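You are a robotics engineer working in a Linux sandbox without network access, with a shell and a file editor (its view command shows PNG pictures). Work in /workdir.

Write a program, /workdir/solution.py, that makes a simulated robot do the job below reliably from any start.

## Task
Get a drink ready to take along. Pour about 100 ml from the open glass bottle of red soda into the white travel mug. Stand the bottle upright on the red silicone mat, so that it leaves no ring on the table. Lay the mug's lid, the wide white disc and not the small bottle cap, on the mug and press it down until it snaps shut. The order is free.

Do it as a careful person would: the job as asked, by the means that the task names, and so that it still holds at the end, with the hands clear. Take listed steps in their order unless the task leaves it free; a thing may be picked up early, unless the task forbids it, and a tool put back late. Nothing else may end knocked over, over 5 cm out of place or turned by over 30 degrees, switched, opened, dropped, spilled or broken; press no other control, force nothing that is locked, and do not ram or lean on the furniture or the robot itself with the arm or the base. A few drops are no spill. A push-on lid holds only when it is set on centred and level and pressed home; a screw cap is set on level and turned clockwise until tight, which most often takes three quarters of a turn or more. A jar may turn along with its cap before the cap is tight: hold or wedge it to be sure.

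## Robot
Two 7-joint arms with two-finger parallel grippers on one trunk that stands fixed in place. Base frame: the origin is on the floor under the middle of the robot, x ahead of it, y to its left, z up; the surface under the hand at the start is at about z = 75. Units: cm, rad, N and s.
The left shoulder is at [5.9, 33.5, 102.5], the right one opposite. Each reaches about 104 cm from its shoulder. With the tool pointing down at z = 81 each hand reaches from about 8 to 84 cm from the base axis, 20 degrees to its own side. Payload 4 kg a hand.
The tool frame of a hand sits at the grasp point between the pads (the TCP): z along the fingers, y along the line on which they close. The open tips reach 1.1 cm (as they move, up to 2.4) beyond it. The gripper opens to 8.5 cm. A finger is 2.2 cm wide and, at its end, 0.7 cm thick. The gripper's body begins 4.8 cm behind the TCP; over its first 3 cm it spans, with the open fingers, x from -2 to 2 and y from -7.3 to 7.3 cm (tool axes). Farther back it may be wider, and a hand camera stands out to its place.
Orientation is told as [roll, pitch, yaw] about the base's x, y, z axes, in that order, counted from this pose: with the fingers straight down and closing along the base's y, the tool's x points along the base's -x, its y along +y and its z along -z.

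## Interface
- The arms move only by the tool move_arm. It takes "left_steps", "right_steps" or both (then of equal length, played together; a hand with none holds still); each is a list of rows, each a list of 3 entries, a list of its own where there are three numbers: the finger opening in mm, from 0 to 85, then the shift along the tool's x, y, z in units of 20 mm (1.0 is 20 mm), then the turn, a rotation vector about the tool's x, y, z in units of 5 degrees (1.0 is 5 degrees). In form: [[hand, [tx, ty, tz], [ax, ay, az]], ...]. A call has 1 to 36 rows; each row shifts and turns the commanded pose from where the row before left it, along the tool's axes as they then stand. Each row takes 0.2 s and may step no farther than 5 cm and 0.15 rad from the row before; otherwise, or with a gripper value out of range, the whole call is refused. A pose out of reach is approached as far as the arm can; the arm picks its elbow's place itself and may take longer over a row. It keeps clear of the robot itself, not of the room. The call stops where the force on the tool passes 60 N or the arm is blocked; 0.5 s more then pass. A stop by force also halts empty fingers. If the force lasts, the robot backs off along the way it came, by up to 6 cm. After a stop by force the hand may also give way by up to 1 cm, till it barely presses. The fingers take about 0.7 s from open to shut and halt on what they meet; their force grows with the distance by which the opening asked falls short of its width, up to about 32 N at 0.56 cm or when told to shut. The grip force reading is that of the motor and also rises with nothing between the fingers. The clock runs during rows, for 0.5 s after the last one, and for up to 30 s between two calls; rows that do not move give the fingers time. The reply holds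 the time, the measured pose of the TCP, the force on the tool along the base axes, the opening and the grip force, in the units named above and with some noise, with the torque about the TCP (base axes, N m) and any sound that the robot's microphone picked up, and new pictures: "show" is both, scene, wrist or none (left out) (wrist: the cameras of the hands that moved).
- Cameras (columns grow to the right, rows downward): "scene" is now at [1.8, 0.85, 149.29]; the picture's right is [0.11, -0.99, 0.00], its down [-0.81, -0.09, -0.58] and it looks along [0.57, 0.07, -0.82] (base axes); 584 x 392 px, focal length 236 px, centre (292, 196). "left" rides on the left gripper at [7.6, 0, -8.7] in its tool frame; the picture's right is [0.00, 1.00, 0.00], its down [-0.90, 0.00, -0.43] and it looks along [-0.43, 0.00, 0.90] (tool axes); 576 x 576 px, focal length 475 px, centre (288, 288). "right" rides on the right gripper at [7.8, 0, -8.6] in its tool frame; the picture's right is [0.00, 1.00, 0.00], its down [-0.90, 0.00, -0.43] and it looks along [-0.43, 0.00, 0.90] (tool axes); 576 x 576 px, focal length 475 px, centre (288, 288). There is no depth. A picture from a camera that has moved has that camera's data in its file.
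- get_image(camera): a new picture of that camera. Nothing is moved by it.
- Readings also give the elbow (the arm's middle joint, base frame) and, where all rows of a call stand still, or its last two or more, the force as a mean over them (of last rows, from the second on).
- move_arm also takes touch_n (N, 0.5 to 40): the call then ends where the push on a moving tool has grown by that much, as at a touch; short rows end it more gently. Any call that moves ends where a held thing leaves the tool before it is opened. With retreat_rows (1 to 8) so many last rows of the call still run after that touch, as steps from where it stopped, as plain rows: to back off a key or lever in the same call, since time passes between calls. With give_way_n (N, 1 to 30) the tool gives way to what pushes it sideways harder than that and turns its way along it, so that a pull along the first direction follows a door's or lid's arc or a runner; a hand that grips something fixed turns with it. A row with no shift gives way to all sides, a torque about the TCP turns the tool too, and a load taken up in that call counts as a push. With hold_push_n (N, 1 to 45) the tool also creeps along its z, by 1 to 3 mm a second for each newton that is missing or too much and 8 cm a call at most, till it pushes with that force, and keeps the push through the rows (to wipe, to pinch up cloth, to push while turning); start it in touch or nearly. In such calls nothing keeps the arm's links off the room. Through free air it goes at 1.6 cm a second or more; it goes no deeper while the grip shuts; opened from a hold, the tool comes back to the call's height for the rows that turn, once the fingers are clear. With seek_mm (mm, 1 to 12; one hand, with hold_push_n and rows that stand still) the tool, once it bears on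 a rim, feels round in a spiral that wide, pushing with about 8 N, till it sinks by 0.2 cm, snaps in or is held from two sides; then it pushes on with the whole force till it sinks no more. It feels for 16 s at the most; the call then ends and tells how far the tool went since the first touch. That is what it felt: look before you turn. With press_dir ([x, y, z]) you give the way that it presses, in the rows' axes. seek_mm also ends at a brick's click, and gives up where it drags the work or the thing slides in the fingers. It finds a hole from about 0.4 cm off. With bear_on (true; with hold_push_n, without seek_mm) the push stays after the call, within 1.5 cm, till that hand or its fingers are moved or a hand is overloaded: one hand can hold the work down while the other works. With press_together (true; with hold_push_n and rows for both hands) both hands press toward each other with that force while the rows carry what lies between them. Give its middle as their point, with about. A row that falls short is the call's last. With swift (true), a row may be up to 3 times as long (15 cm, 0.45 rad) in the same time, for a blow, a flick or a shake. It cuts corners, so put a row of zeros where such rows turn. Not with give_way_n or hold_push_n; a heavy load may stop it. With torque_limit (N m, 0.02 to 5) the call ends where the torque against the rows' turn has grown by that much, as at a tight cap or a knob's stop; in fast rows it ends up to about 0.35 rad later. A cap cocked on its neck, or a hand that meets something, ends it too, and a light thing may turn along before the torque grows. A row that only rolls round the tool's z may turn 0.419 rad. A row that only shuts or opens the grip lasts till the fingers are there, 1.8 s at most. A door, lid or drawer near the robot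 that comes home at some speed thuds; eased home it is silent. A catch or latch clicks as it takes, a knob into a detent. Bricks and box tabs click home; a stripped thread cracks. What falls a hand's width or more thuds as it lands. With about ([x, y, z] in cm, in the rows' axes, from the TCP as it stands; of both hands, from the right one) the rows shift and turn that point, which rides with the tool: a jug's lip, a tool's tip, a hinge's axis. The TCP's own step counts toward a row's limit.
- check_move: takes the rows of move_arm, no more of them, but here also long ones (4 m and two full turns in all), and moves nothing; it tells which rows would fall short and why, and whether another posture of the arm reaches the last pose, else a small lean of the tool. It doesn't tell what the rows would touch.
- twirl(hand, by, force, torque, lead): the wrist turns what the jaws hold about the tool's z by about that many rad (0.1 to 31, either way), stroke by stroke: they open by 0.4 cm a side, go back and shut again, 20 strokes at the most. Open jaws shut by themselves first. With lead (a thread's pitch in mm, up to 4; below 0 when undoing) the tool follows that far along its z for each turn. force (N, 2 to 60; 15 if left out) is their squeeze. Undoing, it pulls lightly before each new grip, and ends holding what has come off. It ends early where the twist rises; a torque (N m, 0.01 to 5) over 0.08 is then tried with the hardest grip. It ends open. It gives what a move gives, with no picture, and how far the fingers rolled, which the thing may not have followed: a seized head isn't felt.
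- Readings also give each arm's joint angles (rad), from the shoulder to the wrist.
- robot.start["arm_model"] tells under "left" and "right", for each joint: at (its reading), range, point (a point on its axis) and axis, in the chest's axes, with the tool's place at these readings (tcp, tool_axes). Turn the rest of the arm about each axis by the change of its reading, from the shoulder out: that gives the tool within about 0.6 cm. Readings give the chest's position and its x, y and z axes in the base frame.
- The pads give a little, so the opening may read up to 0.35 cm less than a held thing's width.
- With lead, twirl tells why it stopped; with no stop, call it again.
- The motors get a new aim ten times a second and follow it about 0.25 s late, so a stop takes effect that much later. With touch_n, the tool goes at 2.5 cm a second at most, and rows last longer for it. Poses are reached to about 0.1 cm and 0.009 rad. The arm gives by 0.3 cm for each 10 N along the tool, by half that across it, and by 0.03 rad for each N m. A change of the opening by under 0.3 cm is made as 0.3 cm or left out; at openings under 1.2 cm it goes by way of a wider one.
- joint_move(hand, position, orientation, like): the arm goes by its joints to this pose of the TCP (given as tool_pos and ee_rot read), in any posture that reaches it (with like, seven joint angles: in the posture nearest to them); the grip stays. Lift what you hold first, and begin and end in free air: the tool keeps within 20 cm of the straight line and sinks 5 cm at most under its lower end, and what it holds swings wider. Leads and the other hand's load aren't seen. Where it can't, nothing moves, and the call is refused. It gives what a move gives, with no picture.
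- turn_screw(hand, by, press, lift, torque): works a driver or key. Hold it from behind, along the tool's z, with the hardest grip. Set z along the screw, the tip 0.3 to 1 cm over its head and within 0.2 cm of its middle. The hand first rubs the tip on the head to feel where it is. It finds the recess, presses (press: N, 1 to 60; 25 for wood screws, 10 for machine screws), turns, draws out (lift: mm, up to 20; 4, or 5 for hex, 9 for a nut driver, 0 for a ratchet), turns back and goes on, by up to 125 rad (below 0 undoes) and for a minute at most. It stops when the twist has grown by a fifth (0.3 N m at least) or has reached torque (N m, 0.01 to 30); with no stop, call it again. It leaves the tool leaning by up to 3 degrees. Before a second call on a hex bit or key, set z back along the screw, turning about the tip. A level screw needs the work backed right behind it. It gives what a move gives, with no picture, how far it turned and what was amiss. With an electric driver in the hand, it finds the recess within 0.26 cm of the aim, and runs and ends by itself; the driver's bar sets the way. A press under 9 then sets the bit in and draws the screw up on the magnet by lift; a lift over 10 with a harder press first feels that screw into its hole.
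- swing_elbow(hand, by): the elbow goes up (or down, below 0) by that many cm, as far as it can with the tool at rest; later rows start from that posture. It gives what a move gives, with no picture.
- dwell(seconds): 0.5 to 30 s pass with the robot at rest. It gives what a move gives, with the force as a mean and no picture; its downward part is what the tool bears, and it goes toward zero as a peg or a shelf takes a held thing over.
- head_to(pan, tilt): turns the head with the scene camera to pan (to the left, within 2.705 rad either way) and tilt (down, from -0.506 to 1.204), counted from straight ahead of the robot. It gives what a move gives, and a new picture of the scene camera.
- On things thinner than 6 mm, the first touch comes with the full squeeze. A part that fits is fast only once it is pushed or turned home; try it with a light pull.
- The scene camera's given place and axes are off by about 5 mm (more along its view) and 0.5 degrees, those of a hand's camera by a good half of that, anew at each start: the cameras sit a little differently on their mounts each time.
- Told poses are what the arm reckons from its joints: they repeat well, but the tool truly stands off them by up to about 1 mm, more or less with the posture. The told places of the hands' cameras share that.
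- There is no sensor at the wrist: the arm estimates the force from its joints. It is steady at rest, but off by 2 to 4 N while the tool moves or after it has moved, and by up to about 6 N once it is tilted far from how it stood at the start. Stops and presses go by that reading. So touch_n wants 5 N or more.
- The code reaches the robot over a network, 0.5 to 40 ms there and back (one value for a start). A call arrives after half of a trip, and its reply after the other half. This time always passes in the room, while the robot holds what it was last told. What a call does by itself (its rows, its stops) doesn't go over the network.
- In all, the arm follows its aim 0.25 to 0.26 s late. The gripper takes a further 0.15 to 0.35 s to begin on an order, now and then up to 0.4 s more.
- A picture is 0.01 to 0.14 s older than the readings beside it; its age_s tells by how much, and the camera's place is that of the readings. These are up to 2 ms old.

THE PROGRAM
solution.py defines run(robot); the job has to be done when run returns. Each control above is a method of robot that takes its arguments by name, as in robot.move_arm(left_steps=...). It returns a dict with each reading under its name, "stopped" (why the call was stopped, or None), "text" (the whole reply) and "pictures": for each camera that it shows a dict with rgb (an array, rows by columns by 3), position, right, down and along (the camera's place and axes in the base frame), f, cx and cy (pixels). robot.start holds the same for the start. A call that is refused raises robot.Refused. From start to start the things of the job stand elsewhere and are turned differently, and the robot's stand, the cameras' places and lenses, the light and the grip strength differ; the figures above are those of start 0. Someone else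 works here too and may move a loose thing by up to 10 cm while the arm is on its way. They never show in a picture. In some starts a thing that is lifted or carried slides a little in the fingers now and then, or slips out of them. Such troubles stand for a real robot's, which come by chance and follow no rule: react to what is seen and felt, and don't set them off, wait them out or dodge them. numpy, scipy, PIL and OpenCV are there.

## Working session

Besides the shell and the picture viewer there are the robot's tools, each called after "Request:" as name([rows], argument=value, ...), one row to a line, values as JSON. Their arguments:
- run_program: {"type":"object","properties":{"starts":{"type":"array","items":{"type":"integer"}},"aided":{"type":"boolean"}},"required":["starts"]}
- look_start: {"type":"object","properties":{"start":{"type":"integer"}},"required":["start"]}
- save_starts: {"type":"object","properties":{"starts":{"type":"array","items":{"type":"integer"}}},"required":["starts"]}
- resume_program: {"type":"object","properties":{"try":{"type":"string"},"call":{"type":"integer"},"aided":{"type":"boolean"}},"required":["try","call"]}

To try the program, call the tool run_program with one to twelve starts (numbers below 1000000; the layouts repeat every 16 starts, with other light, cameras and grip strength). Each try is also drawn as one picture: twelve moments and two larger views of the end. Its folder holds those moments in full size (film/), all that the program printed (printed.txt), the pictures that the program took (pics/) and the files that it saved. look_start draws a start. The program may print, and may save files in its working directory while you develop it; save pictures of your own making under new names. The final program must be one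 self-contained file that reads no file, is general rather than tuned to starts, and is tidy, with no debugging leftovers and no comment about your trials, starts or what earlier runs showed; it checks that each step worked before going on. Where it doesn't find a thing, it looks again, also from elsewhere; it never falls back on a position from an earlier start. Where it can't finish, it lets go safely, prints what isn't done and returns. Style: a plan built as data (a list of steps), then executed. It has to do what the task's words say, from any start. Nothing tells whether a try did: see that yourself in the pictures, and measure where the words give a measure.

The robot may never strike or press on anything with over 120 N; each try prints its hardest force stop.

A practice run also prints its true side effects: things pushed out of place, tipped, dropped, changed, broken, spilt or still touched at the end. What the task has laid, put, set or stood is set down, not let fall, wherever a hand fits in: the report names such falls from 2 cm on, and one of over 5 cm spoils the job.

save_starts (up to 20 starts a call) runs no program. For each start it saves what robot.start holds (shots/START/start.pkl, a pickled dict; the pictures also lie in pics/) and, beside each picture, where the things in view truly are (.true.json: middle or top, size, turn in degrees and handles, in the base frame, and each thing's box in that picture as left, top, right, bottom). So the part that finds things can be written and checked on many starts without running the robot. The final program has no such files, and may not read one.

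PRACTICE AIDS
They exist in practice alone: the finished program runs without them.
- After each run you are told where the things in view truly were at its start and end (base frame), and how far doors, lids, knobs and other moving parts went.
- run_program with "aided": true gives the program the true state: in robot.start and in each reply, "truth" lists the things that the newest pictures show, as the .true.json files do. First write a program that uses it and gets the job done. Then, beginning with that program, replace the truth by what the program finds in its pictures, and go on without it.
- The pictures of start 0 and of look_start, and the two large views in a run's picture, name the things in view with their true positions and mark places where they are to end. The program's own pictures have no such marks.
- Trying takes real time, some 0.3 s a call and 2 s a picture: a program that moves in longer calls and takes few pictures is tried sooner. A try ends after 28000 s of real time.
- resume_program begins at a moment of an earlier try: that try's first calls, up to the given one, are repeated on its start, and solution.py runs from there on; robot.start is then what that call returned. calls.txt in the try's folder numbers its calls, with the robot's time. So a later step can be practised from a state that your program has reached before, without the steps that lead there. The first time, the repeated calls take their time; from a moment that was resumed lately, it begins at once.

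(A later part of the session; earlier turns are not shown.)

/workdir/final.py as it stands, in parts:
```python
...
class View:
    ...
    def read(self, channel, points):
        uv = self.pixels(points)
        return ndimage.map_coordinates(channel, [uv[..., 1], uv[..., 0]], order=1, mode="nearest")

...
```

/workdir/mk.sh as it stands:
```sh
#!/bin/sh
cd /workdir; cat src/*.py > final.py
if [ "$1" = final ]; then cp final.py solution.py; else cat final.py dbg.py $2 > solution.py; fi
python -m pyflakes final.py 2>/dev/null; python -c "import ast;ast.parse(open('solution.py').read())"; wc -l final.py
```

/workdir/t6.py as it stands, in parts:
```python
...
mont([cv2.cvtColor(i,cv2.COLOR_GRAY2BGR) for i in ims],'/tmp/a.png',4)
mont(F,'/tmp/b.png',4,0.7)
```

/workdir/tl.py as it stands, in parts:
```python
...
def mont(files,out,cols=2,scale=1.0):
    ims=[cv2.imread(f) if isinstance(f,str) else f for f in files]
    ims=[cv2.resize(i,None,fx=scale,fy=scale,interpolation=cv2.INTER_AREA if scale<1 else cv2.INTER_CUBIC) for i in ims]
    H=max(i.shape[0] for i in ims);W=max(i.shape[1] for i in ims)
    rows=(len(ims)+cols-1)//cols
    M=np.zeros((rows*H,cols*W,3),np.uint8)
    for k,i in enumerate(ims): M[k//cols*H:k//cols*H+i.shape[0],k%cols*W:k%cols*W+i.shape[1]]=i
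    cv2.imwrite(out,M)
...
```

View /workdir/runs/015_start101/film.png

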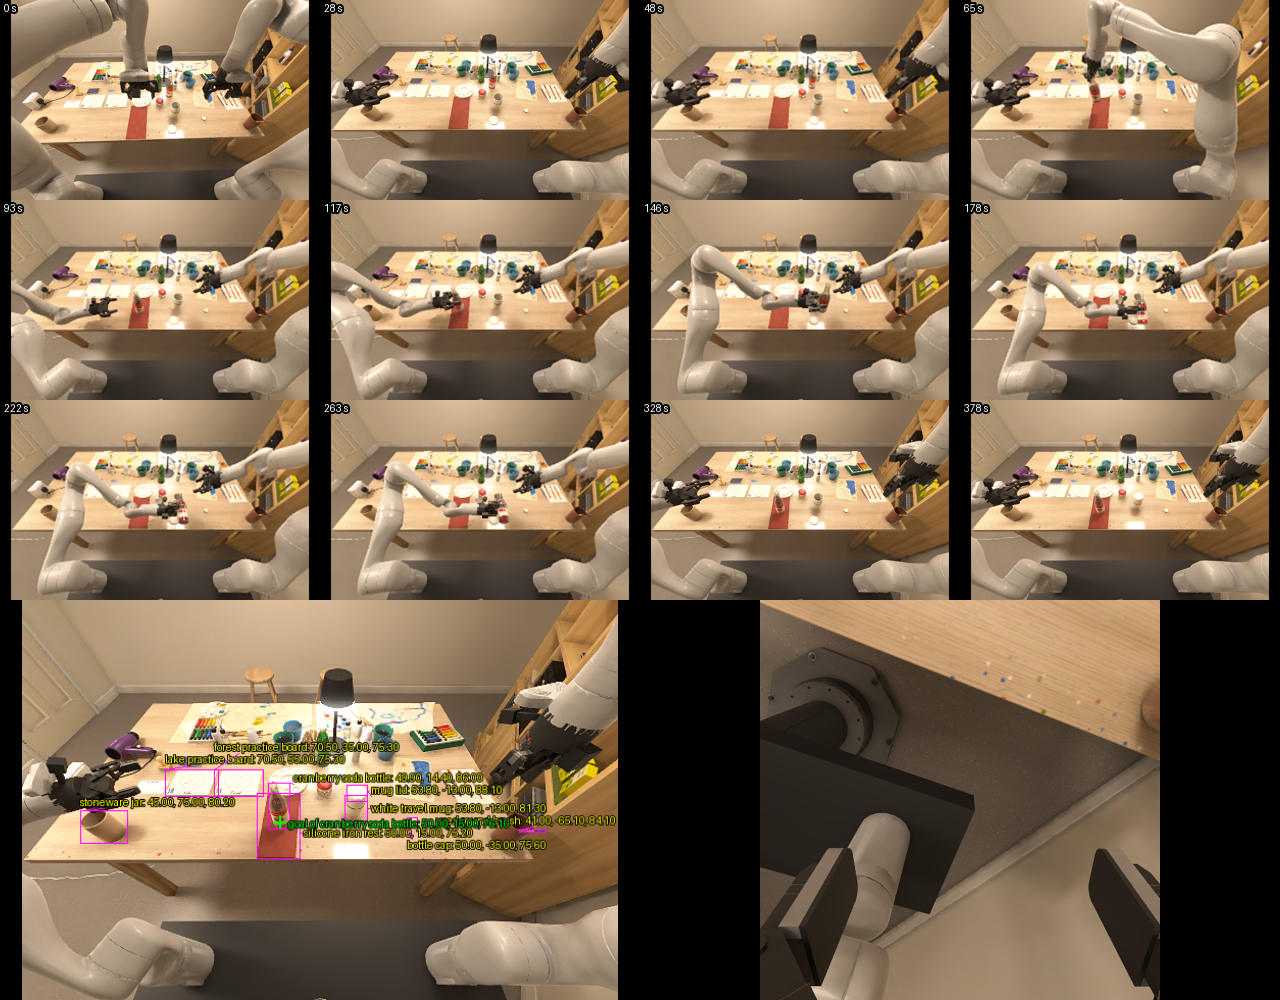

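View /workdir/runs/015_start104/film.png

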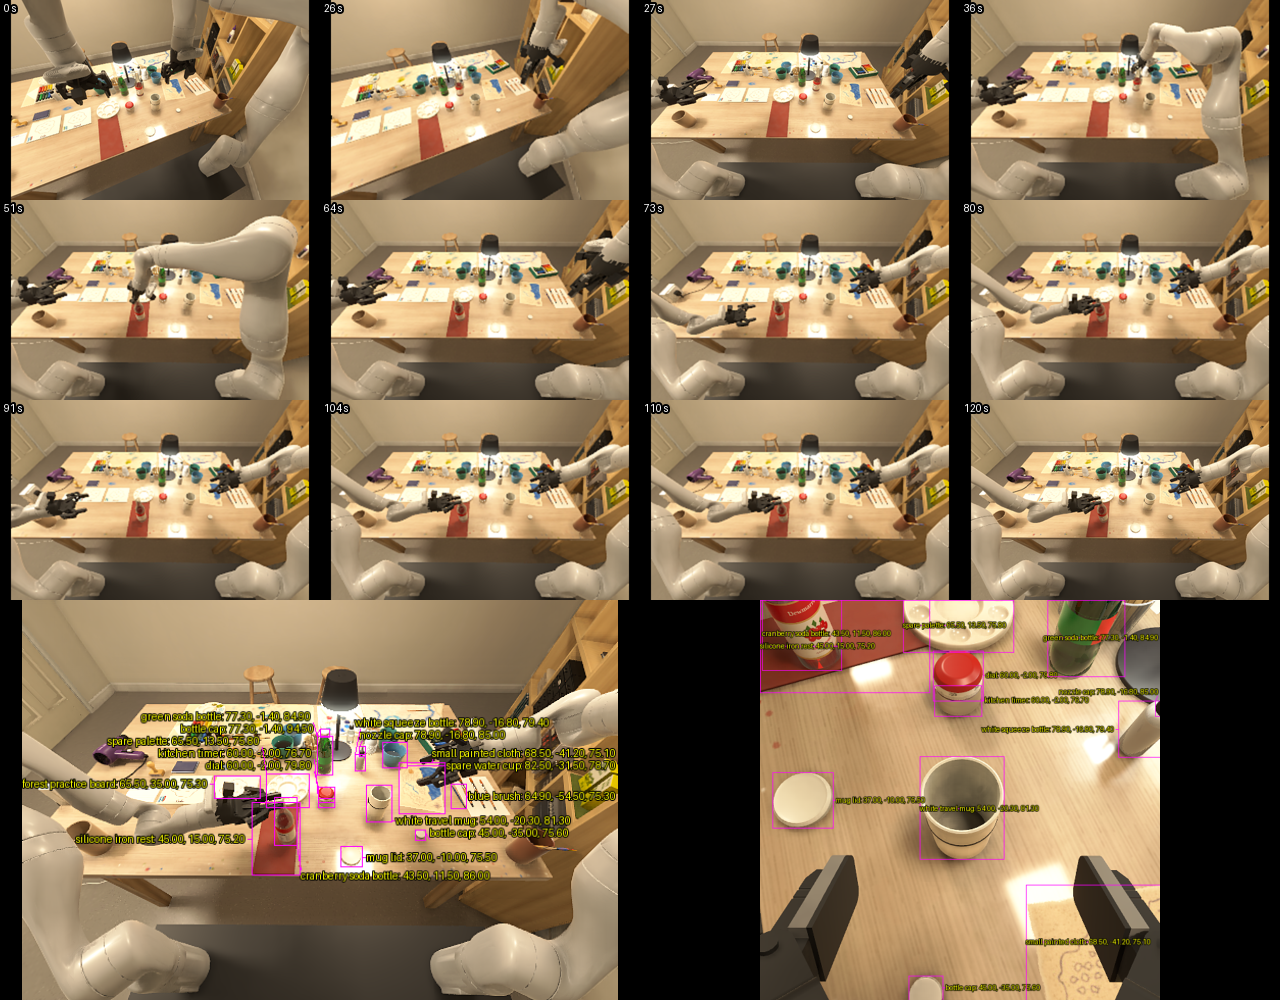

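```bash
cd /workdir && cat dbg.py; cat runs/015_start101/calls.txt | tr '\n' ';' ; echo; ls runs/015_start101/pics | grep png | tr '\n' ' '; echo; cat runs/015_start104/calls.txt | tr '\n' ';'; ls runs/015_start104/pics | grep png | tr '\n' ' '; cat t7.py t9.py
```

```text
# ======== development shim
import builtins as _b, time as _t
_log=open('log.txt','w'); np.set_printoptions(precision=2,suppress=True)
def L(*a): _b.print(*a,file=_log,flush=True)
def print(*a): _b.print(*a); L('PRINT',*a)
_T={}; _n=[0]
_call=Hands.call
def call(self,control,**k):
    _n[0]+=1
    r=_call(self,control,**k)
    for t in r.get('truth') or []: _T[t['name']]=t
    h='left' if 'left_steps' in k or k.get('hand')=='left' else 'right'
    if control in('move_arm','joint_move'):
        s=self.state
        L(_n[0],'t%.1f'%s['clock'],control[:5],h[0],len(k.get(h+'_steps',[])),s[h+'_tool_pos'],'w',s[h+'_width'],'F',s[h+'_force'],'q',np.array(s[h+'_joint angles']),{a:b for a,b in k.items() if a in('touch_n','hold_push_n')} or '',(r['stopped'] or '')[:90],[l for l in r['text'].split('\n') if l.startswith('heard')] or '')
    else: L(_n[0],control,k,[l for l in r['text'].split('\n') if l.startswith('heard')] or '')
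    return r
Hands.call=call
def _wrap(name,show=None):
    f=globals()[name]
    def g(*a,**k):
        r=f(*a,**k); L('   ',name,*(show(*a) if show else ()),'->',np.array(r) if r is not None else None); return r
    globals()[name]=g
_N={'bottle':'cranberry soda bottle','mug':'white travel mug','lid':'mug lid'}
_wrap('fit',lambda v,t,g,*a:(t.name,g,'truth',_T.get(_N[t.name],{}).get('centre')))
for _f in ('stands_on_mat','band_top','floor_look','soda_volume'): _wrap(_f)
_pp=pour_pose
def pour_pose(job,tilt):
    L('    tilt %.2f (now %.2f) grip_h %.2f'%(np.degrees(tilt),np.degrees(np.arccos(job.pose('left').axes[2,0])),job.grip_h)); return _pp(job,tilt)
def _step(s):
    def act(job): L('==',s.action.__name__); s.action(job)
    act.__name__=s.action.__name__
    return Step(s.goal,act)
PLAN=[_step(s) for s in PLAN]
1 12.5 s joint_move;2 27.0 s joint_move;3 28.1 s head_to;4 30.7 s head_to;5 34.2 s move_arm;6 34.2 s get_image;7 37.1 s move_arm;8 39.4 s move_arm;9 41.0 s move_arm;10 42.5 s dwell;11 44.9 s move_arm;12 47.9 s joint_move;13 49.0 s head_to;14 53.6 s move_arm;15 53.6 s get_image;16 56.5 s move_arm;17 58.6 s move_arm;18 61.1 s move_arm;19 64.8 s move_arm;20 66.8 s move_arm;21 71.4 s move_arm;22 73.5 s move_arm;23 75.0 s move_arm;24 84.8 s joint_move;25 87.2 s move_arm;26 87.2 s get_image;27 88.4 s head_to;28 92.3 s move_arm;29 92.3 s get_image;30 93.4 s move_arm;31 93.4 s get_image;32 94.2 s move_arm;33 94.3 s get_image;34 97.0 s move_arm;35 98.9 s move_arm;36 98.9 s get_image;37 101.3 s move_arm;38 101.3 s get_image;39 104.5 s move_arm;40 104.5 s get_image;41 106.1 s dwell;42 109.2 s move_arm;43 109.3 s get_image;44 117.1 s move_arm;45 120.8 s move_arm;46 122.8 s move_arm;47 124.3 s move_arm;48 126.4 s move_arm;49 127.9 s move_arm;50 128.0 s get_image;51 130.3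 s move_arm;52 131.5 s joint_move;53 132.2 s move_arm;54 132.3 s get_image;55 133.4 s move_arm;56 133.4 s get_image;57 135.8 s move_arm;58 135.8 s get_image;59 138.6 s move_arm;60 140.5 s move_arm;61 140.5 s get_image;62 142.9 s move_arm;63 142.9 s get_image;64 146.2 s move_arm;65 146.2 s get_image;66 149.8 s dwell;67 149.8 s get_image;68 153.8 s move_arm;69 153.8 s get_image;70 157.0 s move_arm;71 160.5 s dwell;72 160.6 s get_image;73 160.7 s get_image;74 163.9 s move_arm;75 167.4 s dwell;76 167.4 s get_image;77 167.5 s get_image;78 170.7 s move_arm;79 174.2 s dwell;80 174.2 s get_image;81 174.4 s get_image;82 177.6 s move_arm;83 181.1 s dwell;84 181.1 s get_image;85 181.2 s get_image;86 184.4 s move_arm;87 187.9 s dwell;88 188.0 s get_image;89 188.1 s get_image;90 191.3 s move_arm;91 194.8 s dwell;92 194.8 s get_image;93 194.9 s get_image;94 198.1 s move_arm;95 201.7 s dwell;96 201.7 s get_image;97 201.8 s get_image;98 205.0 s move_arm;99 208.5 s dwell;100 208.5 s get_image;101 208.7 s get_image;102 211.9 s move_arm;103 215.4 s dwell;104 215.4 s get_image;105 215.6 s get_image;106 218.7 s move_arm;107 222.2 s dwell;108 222.3 s get_image;109 226.9 s dwell;110 226.9 s get_image;111 230.5 s dwell;112 230.6 s get_image;113 234.2 s dwell;114 234.2 s get_image;115 237.8 s dwell;116 237.8 s get_image;117 237.9 s get_image;118 240.1 s move_arm;119 243.6 s dwell;120 243.7 s get_image;121 248.3 s dwell;122 248.3 s get_image;123 248.4 s get_image;124 249.8 s move_arm;125 253.3 s dwell;126 253.3 s get_image;127 258.0 s dwell;128 258.0 s get_image;129 258.1 s get_image;130 259.5 s move_arm;131 263.0 s dwell;132 263.0 s get_image;133 267.7 s dwell;134 267.7 s get_image;135 267.8 s get_image;136 270.0 s move_arm;137 273.5 s dwell;138 273.6 s get_image;139 278.2 s dwell;140 278.2 s get_image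;141 281.8 s dwell;142 281.8 s get_image;143 282.0 s get_image;144 284.4 s move_arm;145 287.9 s dwell;146 287.9 s get_image;147 292.5 s dwell;148 292.5 s get_image;149 296.1 s dwell;150 296.2 s get_image;151 299.8 s dwell;152 299.8 s get_image;153 305.4 s move_arm;154 308.6 s move_arm;155 308.6 s get_image;156 310.6 s move_arm;157 313.8 s move_arm;158 315.7 s move_arm;159 317.2 s move_arm;160 318.4 s move_arm;161 318.4 s get_image;162 320.7 s move_arm;163 321.9 s joint_move;164 327.0 s joint_move;165 328.0 s head_to;166 331.8 s move_arm;167 331.9 s get_image;168 335.4 s move_arm;169 335.4 s get_image;170 338.9 s move_arm;171 340.9 s move_arm;172 340.9 s get_image;173 342.3 s move_arm;174 345.1 s move_arm;175 345.8 s move_arm;176 347.8 s move_arm;177 350.1 s move_arm;178 351.4 s move_arm;179 351.4 s get_image;180 353.1 s move_arm;181 353.8 s move_arm;182 354.5 s move_arm;183 357.2 s move_arm;184 358.9 s move_arm;185 360.4 s move_arm;186 360.5 s get_image;187 362.8 s move_arm;188 364.1 s move_arm;189 366.4 s move_arm;190 370.6 s move_arm;191 371.8 s move_arm;192 372.7 s move_arm;193 374.8 s move_arm;194 376.0 s move_arm;195 378.3 s joint_move;
000_left.png 000_right.png 000_scene.png 005_scene.png 006_scene.png 008_right.png 018_scene.png 020_right.png 035_left.png 036_scene.png 038_right.png 040_right.png 043_left.png 047_left.png 049_right.png 052_left.png 055_left.png 064_left.png 069_right.png 071_right.png 073_left.png 077_left.png 079_right.png 082_left.png 084_right.png 086_left.png 090_right.png 091_left.png 095_right.png 096_left.png 099_right.png 100_left.png 104_right.png 105_left.png 109_right.png 110_left.png 113_right.png 114_left.png 118_right.png 119_left.png 122_right.png 123_left.png 127_right.png 128_left.png 132_right.png 134_right.png 136_right.png 139_right.png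 141_right.png 142_left.png 145_right.png 148_right.png 149_left.png 152_right.png 154_right.png 155_left.png 159_right.png 161_right.png 162_left.png 165_right.png 168_right.png 170_right.png 171_left.png 174_right.png 176_right.png 179_right.png 181_right.png 184_left.png 191_left.png 195_scene.png 197_right.png 199_right.png 202_right.png 210_right.png 217_right.png 
1 11.2 s joint_move;2 25.9 s joint_move;3 27.2 s head_to;4 29.8 s head_to;5 33.1 s move_arm;6 33.1 s get_image;7 36.0 s move_arm;8 38.1 s move_arm;9 40.6 s move_arm;10 44.5 s move_arm;11 46.4 s move_arm;12 50.7 s move_arm;13 52.6 s move_arm;14 54.0 s move_arm;15 63.9 s joint_move;16 66.2 s move_arm;17 66.2 s get_image;18 67.4 s head_to;19 71.2 s move_arm;20 71.2 s get_image;21 72.3 s move_arm;22 72.3 s get_image;23 73.1 s move_arm;24 73.1 s get_image;25 75.8 s move_arm;26 77.7 s move_arm;27 77.7 s get_image;28 79.5 s move_arm;29 81.0 s dwell;30 81.0 s get_image;31 82.3 s move_arm;32 84.2 s move_arm;33 85.7 s move_arm;34 87.6 s move_arm;35 89.1 s move_arm;36 89.2 s get_image;37 91.4 s move_arm;38 92.8 s joint_move;39 93.5 s move_arm;40 93.5 s get_image;41 94.6 s move_arm;42 94.6 s get_image;43 97.2 s move_arm;44 97.2 s get_image;45 99.9 s move_arm;46 101.8 s move_arm;47 101.8 s get_image;48 104.4 s move_arm;49 105.9 s dwell;50 105.9 s get_image;51 107.6 s move_arm;52 108.8 s move_arm;53 109.9 s move_arm;54 111.4 s dwell;55 111.4 s get_image;56 112.7 s move_arm;57 113.8 s move_arm;58 115.0 s move_arm;59 116.5 s dwell;60 116.6 s get_image;61 117.8 s move_arm;62 119.0 s move_arm;63 120.3 s move_arm;000_left.png 000_right.png 000_scene.png 005_scene.png 006_scene.png 008_right.png 023_left.png 024_scene.png 026_right.png 028_right.png 031_left.png 034_left.png 038_left.png 045_left.png 050_right.png 052_right.png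 055_left.png 058_left.png 062_left.png 068_left.png 074_left.png from tl import *
import sys
exec(open('final.py').read())
np.set_printoptions(precision=2,suppress=True,linewidth=200)
F=sorted(glob.glob(f'runs/{sys.argv[1]}/pics/*right.png'))
g=np.array([float(x) for x in sys.argv[2:4]]+[87.5])
ims=[]
for f in F:
    p=rpic(f[:-4]); v=View(p); rim=fit(v,MUG,g)
    if rim is None or floor_look(v,rim)[0]<0.3: continue
    u=v.pixels(rim).astype(int); im=p['rgb'][u[1]-15:u[1]+60,u[0]-50:u[0]+50,::-1].copy()
    im=cv2.resize(im,None,fx=4,fy=4,interpolation=cv2.INTER_CUBIC)
    cv2.putText(im,f[-13:-10]+' %.0f'%soda_volume(v,rim),(2,14),0,0.6,(255,255,255),2); ims.append(im)
mont(ims[-16:],'/tmp/a.png',4)
from tl import *
import sys
exec(open('final.py').read())
warnings.simplefilter('ignore')
for run,x,y in [('005_start1',54,-7.2),('010_start1',54,-7.2),('009_start1',54,-7.2)]:
    o=[]
    for f in sorted(glob.glob(f'runs/{run}/pics/*right.png')):
        v=View(rpic(f[:-4])); rim=fit(v,MUG,np.array([x,y,87.5]))
        if rim is not None and (floor_look(v,rim)[0]>0.3 or run[2]=='9'): o.append((f[-13:-10],round(soda_volume(v,rim))))
    print(run,o)
```

```bash
cd /workdir && cat tl.py && python t7.py 015_start101 53.8 -13.0 && cp /tmp/a.png /tmp/a1.png && python - <<'E'
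from tl import *
exec(open('final.py').read())
def sheet(run,names,out,n=4,sc=0.55):
    ims=[]
    for nm in names:
        im=cv2.imread(f'runs/{run}/pics/{nm}.png'); im=cv2.resize(im,None,fx=sc,fy=sc,interpolation=cv2.INTER_AREA)
        cv2.putText(im,nm,(2,14),0,0.6,(255,255,255),2); ims.append(im)
    mont(ims,out,n)
sheet('015_start104',['031_left','034_left','038_left','045_left','055_left','058_left','062_left','074_left'],'/tmp/b.png')
sheet('015_start101',['047_left','052_left','055_left','073_left','077_left','082_left','128_left','142_left','149_left','155_left','162_left','171_left'],'/tmp/c.png')
E
```

```text
import pickle, json, glob, numpy as np, cv2
def load(s): return pickle.load(open(f'/workdir/shots/{s}/start.pkl','rb'))
def truth(s):
    T={}
    for c in ('scene','left','right'):
        for t in json.load(open(f'/workdir/shots/{s}/pics/000_{c}.true.json'))['things']:
            T.setdefault(t['name'],t)
    return T
def mont(files,out,cols=2,scale=1.0):
    ims=[cv2.imread(f) if isinstance(f,str) else f for f in files]
    ims=[cv2.resize(i,None,fx=scale,fy=scale,interpolation=cv2.INTER_AREA if scale<1 else cv2.INTER_CUBIC) for i in ims]
    H=max(i.shape[0] for i in ims);W=max(i.shape[1] for i in ims)
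    rows=(len(ims)+cols-1)//cols
    M=np.zeros((rows*H,cols*W,3),np.uint8)
    for k,i in enumerate(ims): M[k//cols*H:k//cols*H+i.shape[0],k%cols*W:k%cols*W+i.shape[1]]=i
    cv2.imwrite(out,M)
def rpic(path):
    d=json.load(open(path+'.json'))
    for k in ('position','right','down','along'): d[k]=np.array(d[k])
    d['rgb']=cv2.imread(path+'.png')[:,:,::-1].copy()
    return d
def proj(c,P):
    d=np.asarray(P,float)-c['position']; z=d@c['along']
    return np.stack([c['cx']+c['f']*(d@c['right'])/z,c['cy']+c['f']*(d@c['down'])/z],-1)
def rect(c,O,U,V,us,vs):
    P=np.asarray(O)+us[None,:,None]*np.asarray(U)+vs[:,None,None]*np.asarray(V)
    q=proj(c,P).astype(np.float32)
    return cv2.remap(c['rgb'],q[...,0]-0.5,q[...,1]-0.5,cv2.INTER_CUBIC)
def allshots():
    out=[]
    for f in sorted(glob.glob('/workdir/runs/006_*/shots.pkl'),key=lambda s:int(s.split('start')[1].split('/')[0])):
        S=pickle.load(open(f,'rb')); T=S[-1][3]
        m=np.array(T['silicone iron rest']['centre'][:2])
        tr={'bottle':np.array(T['cranberry soda bottle']['centre'][:2]),'mug':np.array(T['white travel mug']['centre'][:2]),'mat':m,'lid':m+[-8,-25]}
        for tag,k,p,_,last in S: out.append((int(f.split('start')[1].split('/')[0]),tag,k,p,tr))
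    return out
numpy/_core/fromnumeric.py:3860: RuntimeWarning: Mean of empty slice.
  return _methods._mean(a, axis=axis, dtype=dtype,
numpy/_core/_methods.py:144: RuntimeWarning: invalid value encountered in divide
  ret = ret.dtype.type(ret / rcount)
```

View /tmp/a1.png

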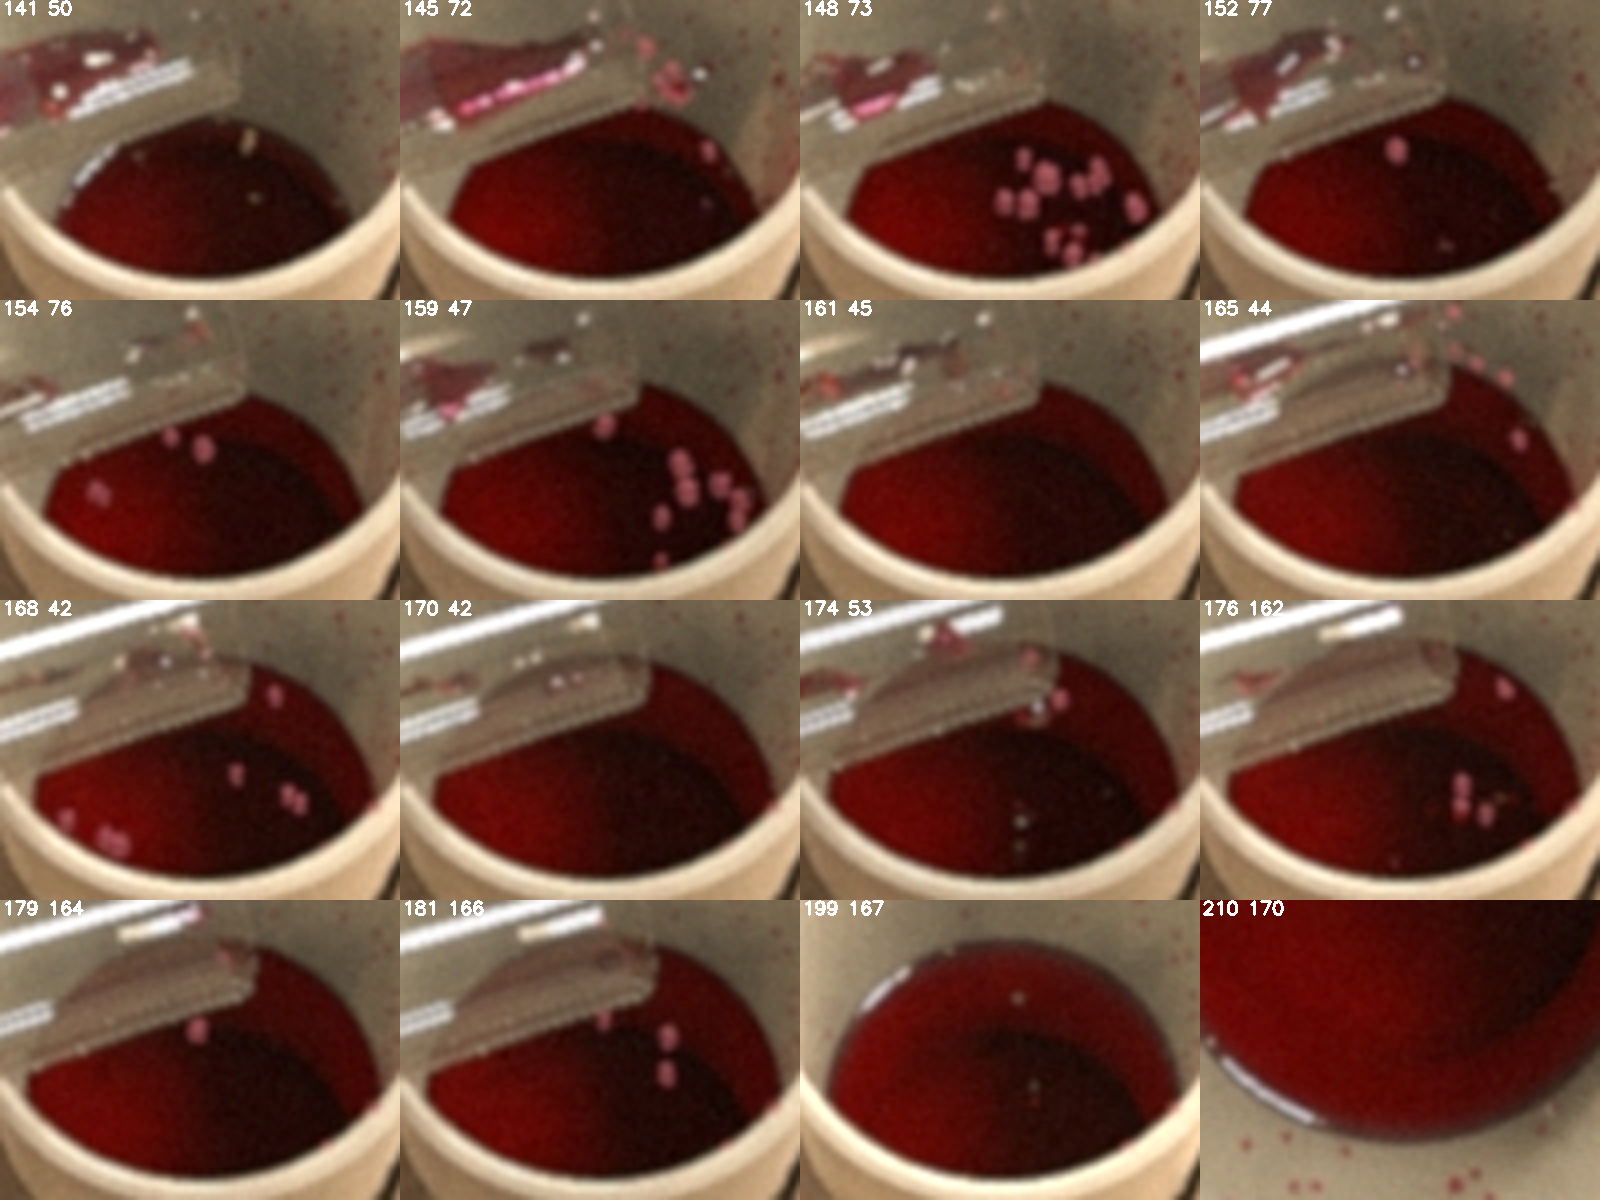

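View /tmp/b.png

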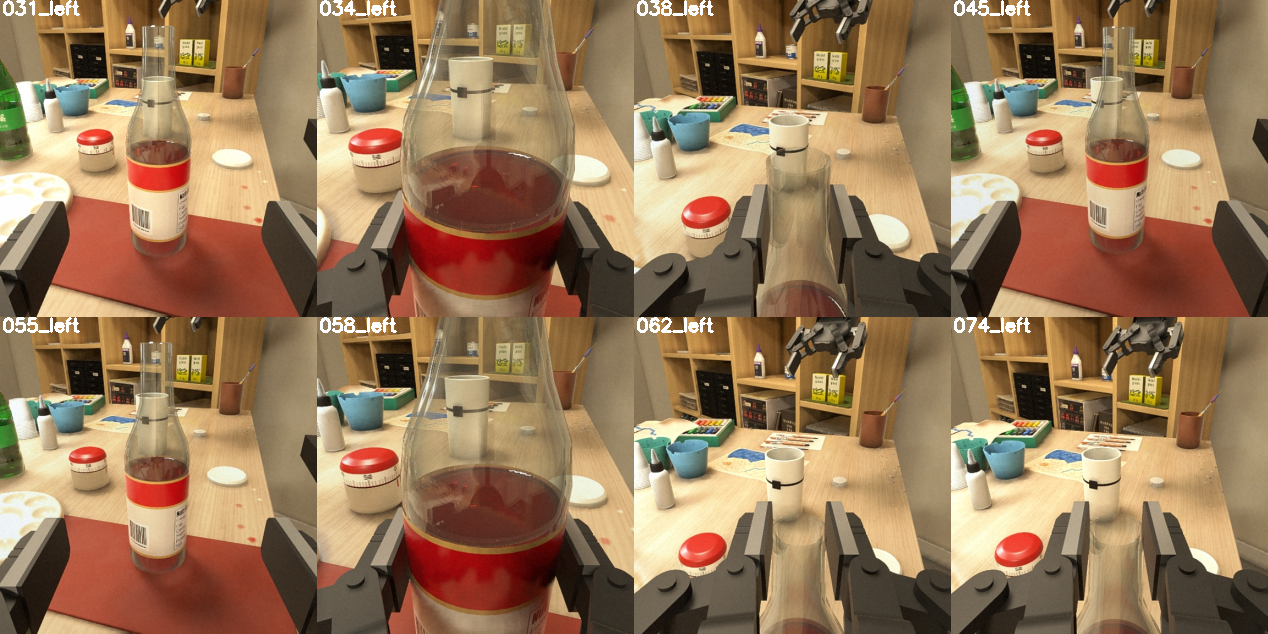

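View /tmp/c.png

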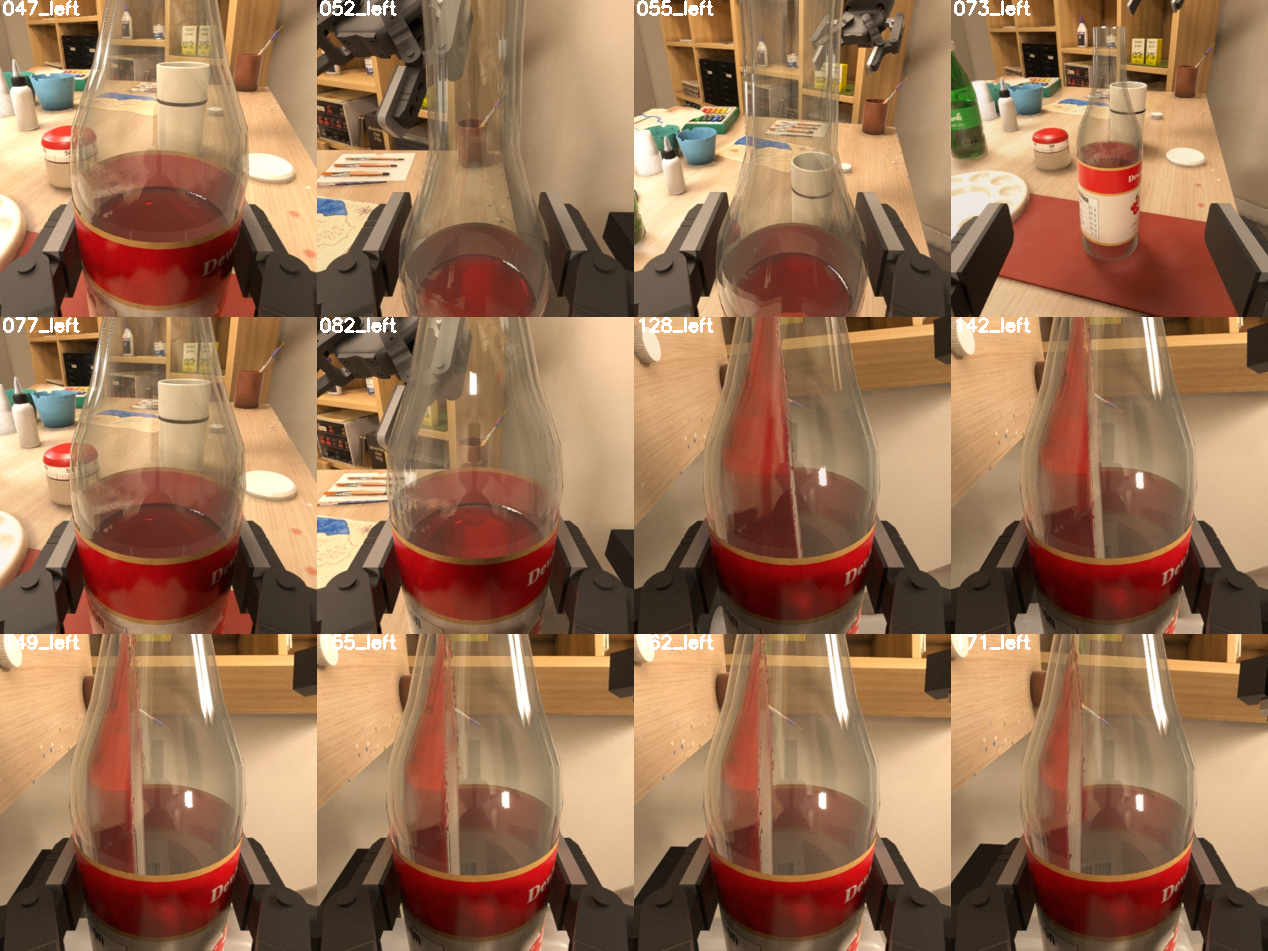

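```bash
cd /workdir && ./mk.sh dbg
```

```text
1012 final.py
```

Request:
run_program(starts=[104,103], aided=true)

```text
start 104: the program ran to its end; ended at 319 s after 151 calls; force stops 0; side effects: none; picture: runs/016_start104/film.png
truly, at the start (base frame, cm): cranberry soda bottle middle [72.4, -13.1, 85.6], turned -1.0 degrees; white travel mug middle [54.0, -20.3, 81.3], turned -133.0 degrees; silicone iron rest middle [45.0, 15.0, 75.2], turned 180.0 degrees; bottle cap middle [45.0, -35.0, 75.6], turned 180.0 degrees; mug lid middle [37.0, -10.0, 75.5], turned 180.0 degrees
truly, at the end (base frame, cm): cranberry soda bottle middle [44.1, 13.5, 86.0], turned 30.0 degrees; white travel mug middle [54.1, -20.3, 81.3], turned -133.0 degrees; silicone iron rest middle [45.0, 15.0, 75.2], turned 180.0 degrees; mug lid middle [54.0, -20.3, 88.1], turned 154.0 degrees; stoneware jar middle [40.0, 75.0, 80.2], turned 180.0 degrees; lake practice board middle [65.5, 55.0, 75.3], turned -90.0 degrees; forest practice board middle [65.5, 35.0, 75.3], turned -90.0 degrees; bottle cap middle [45.0, -35.0, 75.6], turned 180.0 degrees; used round brush middle [36.0, -65.1, 84.1], turned -180.0 degrees
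truly, parts that move: dial turns from 0 (shut) to 355 (open) degrees: 0 at the start, 0 to 0 on the way, 0 at the end
Setback in take_neck: the right hand was stopped in row 7 (right hand): the held thing left the tool; the commanded pose is now the measured one.
Setback in take_neck: the right hand was stopped in row 6 (right hand): the held thing left the tool; the commanded pose is now the measured one.
The mug holds 107 ml.
The drink is ready.

start 103: the program ran to its end; ended at 387 s after 196 calls; force stops 0; side effects: none; picture: runs/016_start103/film.png
truly, at the start (base frame, cm): cranberry soda bottle middle [67.5, -22.9, 85.6], turned -157.0 degrees; white travel mug middle [59.8, -11.3, 81.3], turned -24.0 degrees; silicone iron rest middle [45.0, 15.0, 75.2], turned 180.0 degrees; dial middle [60.0, -2.0, 79.8], turned to 0.0 degrees (shut 0.0, open 355.0); bottle cap middle [77.3, -1.4, 94.5], turned 170.0 degrees; kitchen timer middle [60.0, -2.0, 76.7], turned -90.0 degrees; mug lid middle [37.0, -10.0, 75.5], turned 180.0 degrees; spare palette middle [65.5, 13.5, 75.8], turned 180.0 degrees; green soda bottle middle [77.3, -1.4, 84.9], turned 170.0 degrees; nozzle cap middle [81.6, 7.3, 85.0], turned 180.0 degrees; bottle cap middle [45.0, -35.0, 75.6], turned 180.0 degrees
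truly, at the end (base frame, cm): cranberry soda bottle middle [44.7, 14.7, 86.0], turned -120.0 degrees; white travel mug middle [59.8, -11.3, 81.3], turned -24.0 degrees; silicone iron rest middle [45.0, 15.0, 75.2], turned 180.0 degrees; stoneware jar middle [40.0, 75.0, 80.2], turned 180.0 degrees; lake practice board middle [65.5, 55.0, 75.3], turned -90.0 degrees; forest practice board middle [65.5, 35.0, 75.3], turned -90.0 degrees; used round brush middle [36.0, -65.1, 84.1], turned -180.0 degrees; bottle cap middle [45.0, -35.0, 75.6], turned 180.0 degrees
truly, parts that move: dial turns from 0 (shut) to 355 (open) degrees: 0 at the start, 0 to 0 on the way, 0 at the end
Setback in take_neck: the right hand was stopped in row 6 (right hand): the held thing left the tool; the commanded pose is now the measured one.
Setback in take_neck: the right hand was stopped in row 6 (right hand): the held thing left the tool; the commanded pose is now the measured one.
Setback in take_neck: the right hand was stopped in row 5 (right hand): the held thing left the tool; the commanded pose is now the measured one.
The mug holds 117 ml.
The drink is ready.
```

```bash
cd /workdir && cat sm.py; python sm.py 016; sed -n 1,45p runs/016_start103/log.txt | cut -c1-260; python t7.py 016_start103 59.8 -11.3 2>/dev/null
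```

```text
import sys,re,glob,numpy as np
for d in sorted(glob.glob(f'runs/{sys.argv[1]}_start*'),key=lambda s:int(s.split('start')[1])):
    L=open(d+'/log.txt').read().split('\n'); print('#',d)
    o=[];last=None;tilt=None;qs={'l':[],'r':[]}
    for l in L:
        m=re.match(r'\s+tilt ([\d.]+) .*grip_h ([\d.]+)',l)
        if m:
            if last is not None: o.append(f'{tilt:.1f}:{last:.0f}'); last=None
            tilt=float(m[1]); gh=m[2]
        m=re.match(r'\s+soda_volume -> ([\d.]+)',l)
        if m: last=float(m[1])
        m=re.match(r'\d+ t[\d.]+ \w+ (\w) .* q \[(.*?)\]',l)
        if m: qs[m[1]].append([float(x) for x in m[2].split()])
        if 'heard' in l: o.append(l.split()[0]+':'+l[l.index('heard')+7:-2])
        if l.startswith('PRINT Set'): o.append('!'+l[17:120])
    print('  ',' '.join(o),'gh',gh if tilt is not None else '')
    print('   qmax',{h:np.abs(q).max(axis=0).round(1).tolist() for h,q in qs.items() if q})
# runs/016_start103
   !take_neck: the right hand was stopped in row 6 (right hand): the held thing left the tool; the commande !take_neck: the right hand was stopped in row 6 (right hand): the held thing left the tool; the commande !take_neck: the right hand was stopped in row 5 (right hand): the held thing left the tool; the commande 85.0:15 87.8:64 89.0:79 89.7:83 90.3:85 90.8:117 190:snap gh 8.86
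   qmax {'l': [1.2, 1.4, 0.7, 2.2, 2.3, 1.9, 1.6], 'r': [0.9, 0.8, 0.4, 2.2, 0.9, 1.7, 2.7]}
# runs/016_start104
   !take_neck: the right hand was stopped in row 7 (right hand): the held thing left the tool; the commande !take_neck: the right hand was stopped in row 6 (right hand): the held thing left the tool; the commande 85.0:42 86.9:54 88.5:107 145:snap gh 8.59
   qmax {'l': [1.2, 1.4, 0.9, 2.3, 2.3, 1.9, 1.2], 'r': [1.0, 0.8, 0.6, 2.2, 0.9, 1.7, 2.7]}
== choose_spot
1 t13.7 joint l 0 [42.01, 45.99, 108.03] w 8.52 F [-1.6, -0.9, -4.2] q [-1.16  0.75 -0.14  1.77  2.13 -1.85 -0.58]   
2 t28.0 joint r 0 [32.97, -38.02, 115.99] w 8.52 F [0.2, -0.3, 0.5] q [-0.03 -0.1   0.14  1.58  0.02  1.66 -2.45]   
3 head_to {'pan': 0.0, 'tilt': 0.9} 
== take_neck
4 head_to {'pan': 0.0, 'tilt': 0.9} 
5 t34.6 move_ r 10 [56.52, -30.37, 101.68] w 8.52 F [-0.9, -0.4, 1.0] q [-0.16  0.21  0.02  1.91 -0.67  0.63 -1.99]   
6 get_image {'camera': 'right'} 
    fit bottle [ 67.8 -22.6  75. ] truth [67.5, -22.9, 85.6] -> [ 67.36 -22.73  75.24]
7 t37.5 move_ r 11 [67.44, -22.65, 95.0] w 8.52 F [0.3, -0.6, -0.4] q [ 0.18  0.6   0.15  1.4  -0.32  0.84 -2.52]   
8 t39.8 move_ r 4 [67.44, -22.67, 95.02] w 2.8 F [-0.3, -0.4, 1.1] q [ 0.18  0.6   0.15  1.4  -0.31  0.84 -2.52]   
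9 t41.5 move_ r 9 [65.93, -22.93, 105.41] w 0.0 F [0.8, -0.7, -1.0] q [ 0.2   0.49  0.19  1.25 -0.28  1.1  -2.58]  stopped in row 6 (right hand): the held thing left the tool; the commanded pose is now the 
PRINT Setback in take_neck: the right hand was stopped in row 6 (right hand): the held thing left the tool; the commanded pose is now the measured one.
10 dwell {'seconds': 1.0} 
11 t45.3 move_ r 4 [65.93, -22.93, 105.41] w 8.52 F [0.7, -1.0, -0.6] q [ 0.2   0.49  0.19  1.25 -0.28  1.11 -2.58]   
== choose_spot
12 t47.6 joint r 0 [32.95, -38.03, 116.05] w 8.52 F [0.9, -0.6, -0.7] q [-0.02 -0.1   0.14  1.59  0.02  1.65 -2.45]   
13 head_to {'pan': 0.0, 'tilt': 0.9} 
== take_neck
14 t52.4 move_ r 10 [55.49, -29.56, 101.62] w 8.52 F [-1.1, 0.1, -0.1] q [-0.15  0.19  0.02  1.94 -0.68  0.63 -1.97]   
15 get_image {'camera': 'right'} 
    fit bottle [ 67.76 -22.33  75.  ] truth [67.5, -22.9, 85.6] -> [ 67.42 -22.76  75.23]
16 t55.3 move_ r 11 [67.46, -22.77, 94.95] w 8.52 F [-0.9, -0.3, -0.8] q [ 0.18  0.6   0.15  1.4  -0.32  0.85 -2.51]   
17 t57.9 move_ r 4 [67.47, -22.81, 94.96] w 2.8 F [-0.4, -1.4, -1.4] q [ 0.18  0.6   0.15  1.4  -0.32  0.85 -2.51]   
18 t59.4 move_ r 10 [66.74, -22.83, 103.67] w 0.0 F [0.8, -0.7, -1.7] q [ 0.2   0.52  0.19  1.26 -0.29  1.07 -2.57]  stopped in row 6 (right hand): the held thing left the tool; the commanded pose is now the 
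PRINT Setback in take_neck: the right hand was stopped in row 6 (right hand): the held thing left the tool; the commanded pose is now the measured one.
19 dwell {'seconds': 1.0} 
20 t63.2 move_ r 4 [66.73, -22.82, 103.62] w 8.52 F [0.7, -1.1, -1.7] q [ 0.2   0.52  0.19  1.25 -0.29  1.07 -2.57]   
== choose_spot
21 t65.6 joint r 0 [32.98, -37.99, 116.05] w 8.52 F [1.4, 0.7, -1.5] q [-0.02 -0.1   0.15  1.59  0.01  1.65 -2.45]   
22 head_to {'pan': 0.0, 'tilt': 0.9} 
== take_neck
23 t70.5 move_ r 10 [55.5, -29.62, 101.66] w 8.52 F [-0.6, -0.8, -0.1] q [-0.14  0.19  0.02  1.94 -0.67  0.63 -1.99]   
24 get_image {'camera': 'right'} 
    fit bottle [ 67.82 -22.16  75.  ] truth [67.5, -22.8, 85.6] -> [ 67.42 -22.58  75.18]
25 t73.4 move_ r 11 [67.39, -22.48, 94.91] w 8.52 F [-0.9, -0.5, 0.3] q [ 0.18  0.6   0.15  1.41 -0.32  0.83 -2.51]   
26 t75.8 move_ r 4 [67.42, -22.51, 94.96] w 2.76 F [1.3, -0.9, 0.4] q [ 0.18  0.6   0.15  1.41 -0.32  0.83 -2.51]   
27 t77.3 move_ r 10 [67.25, -22.52, 102.09] w 0.0 F [0.7, -0.9, -1.2] q [ 0.2   0.55  0.19  1.26 -0.29  1.04 -2.56]  stopped in row 5 (right hand): the held thing left the tool; the commanded pose is now the 
PRINT Setback in take_neck: the right hand was stopped in row 5 (right hand): the held thing left the tool; the commanded pose is now the measured one.
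28 dwell {'seconds': 1.0} 
29 t81.2 move_ r 4 [67.25, -22.52, 102.09] w 8.48 F [0.7, -0.9, -1.4] q [ 0.2   0.55  0.19  1.26 -0.29  1.04 -2.56]   
== choose_spot
30 t83.6 joint r 0 [33.0, -38.0, 115.99] w 8.48 F [1.6, 0.1, -0.5] q [-0.02 -0.1   0.15  1.59  0.01  1.65 -2.45]   
31 head_to {'pan': 0.0, 'tilt': 0.9} 
== take_neck
```

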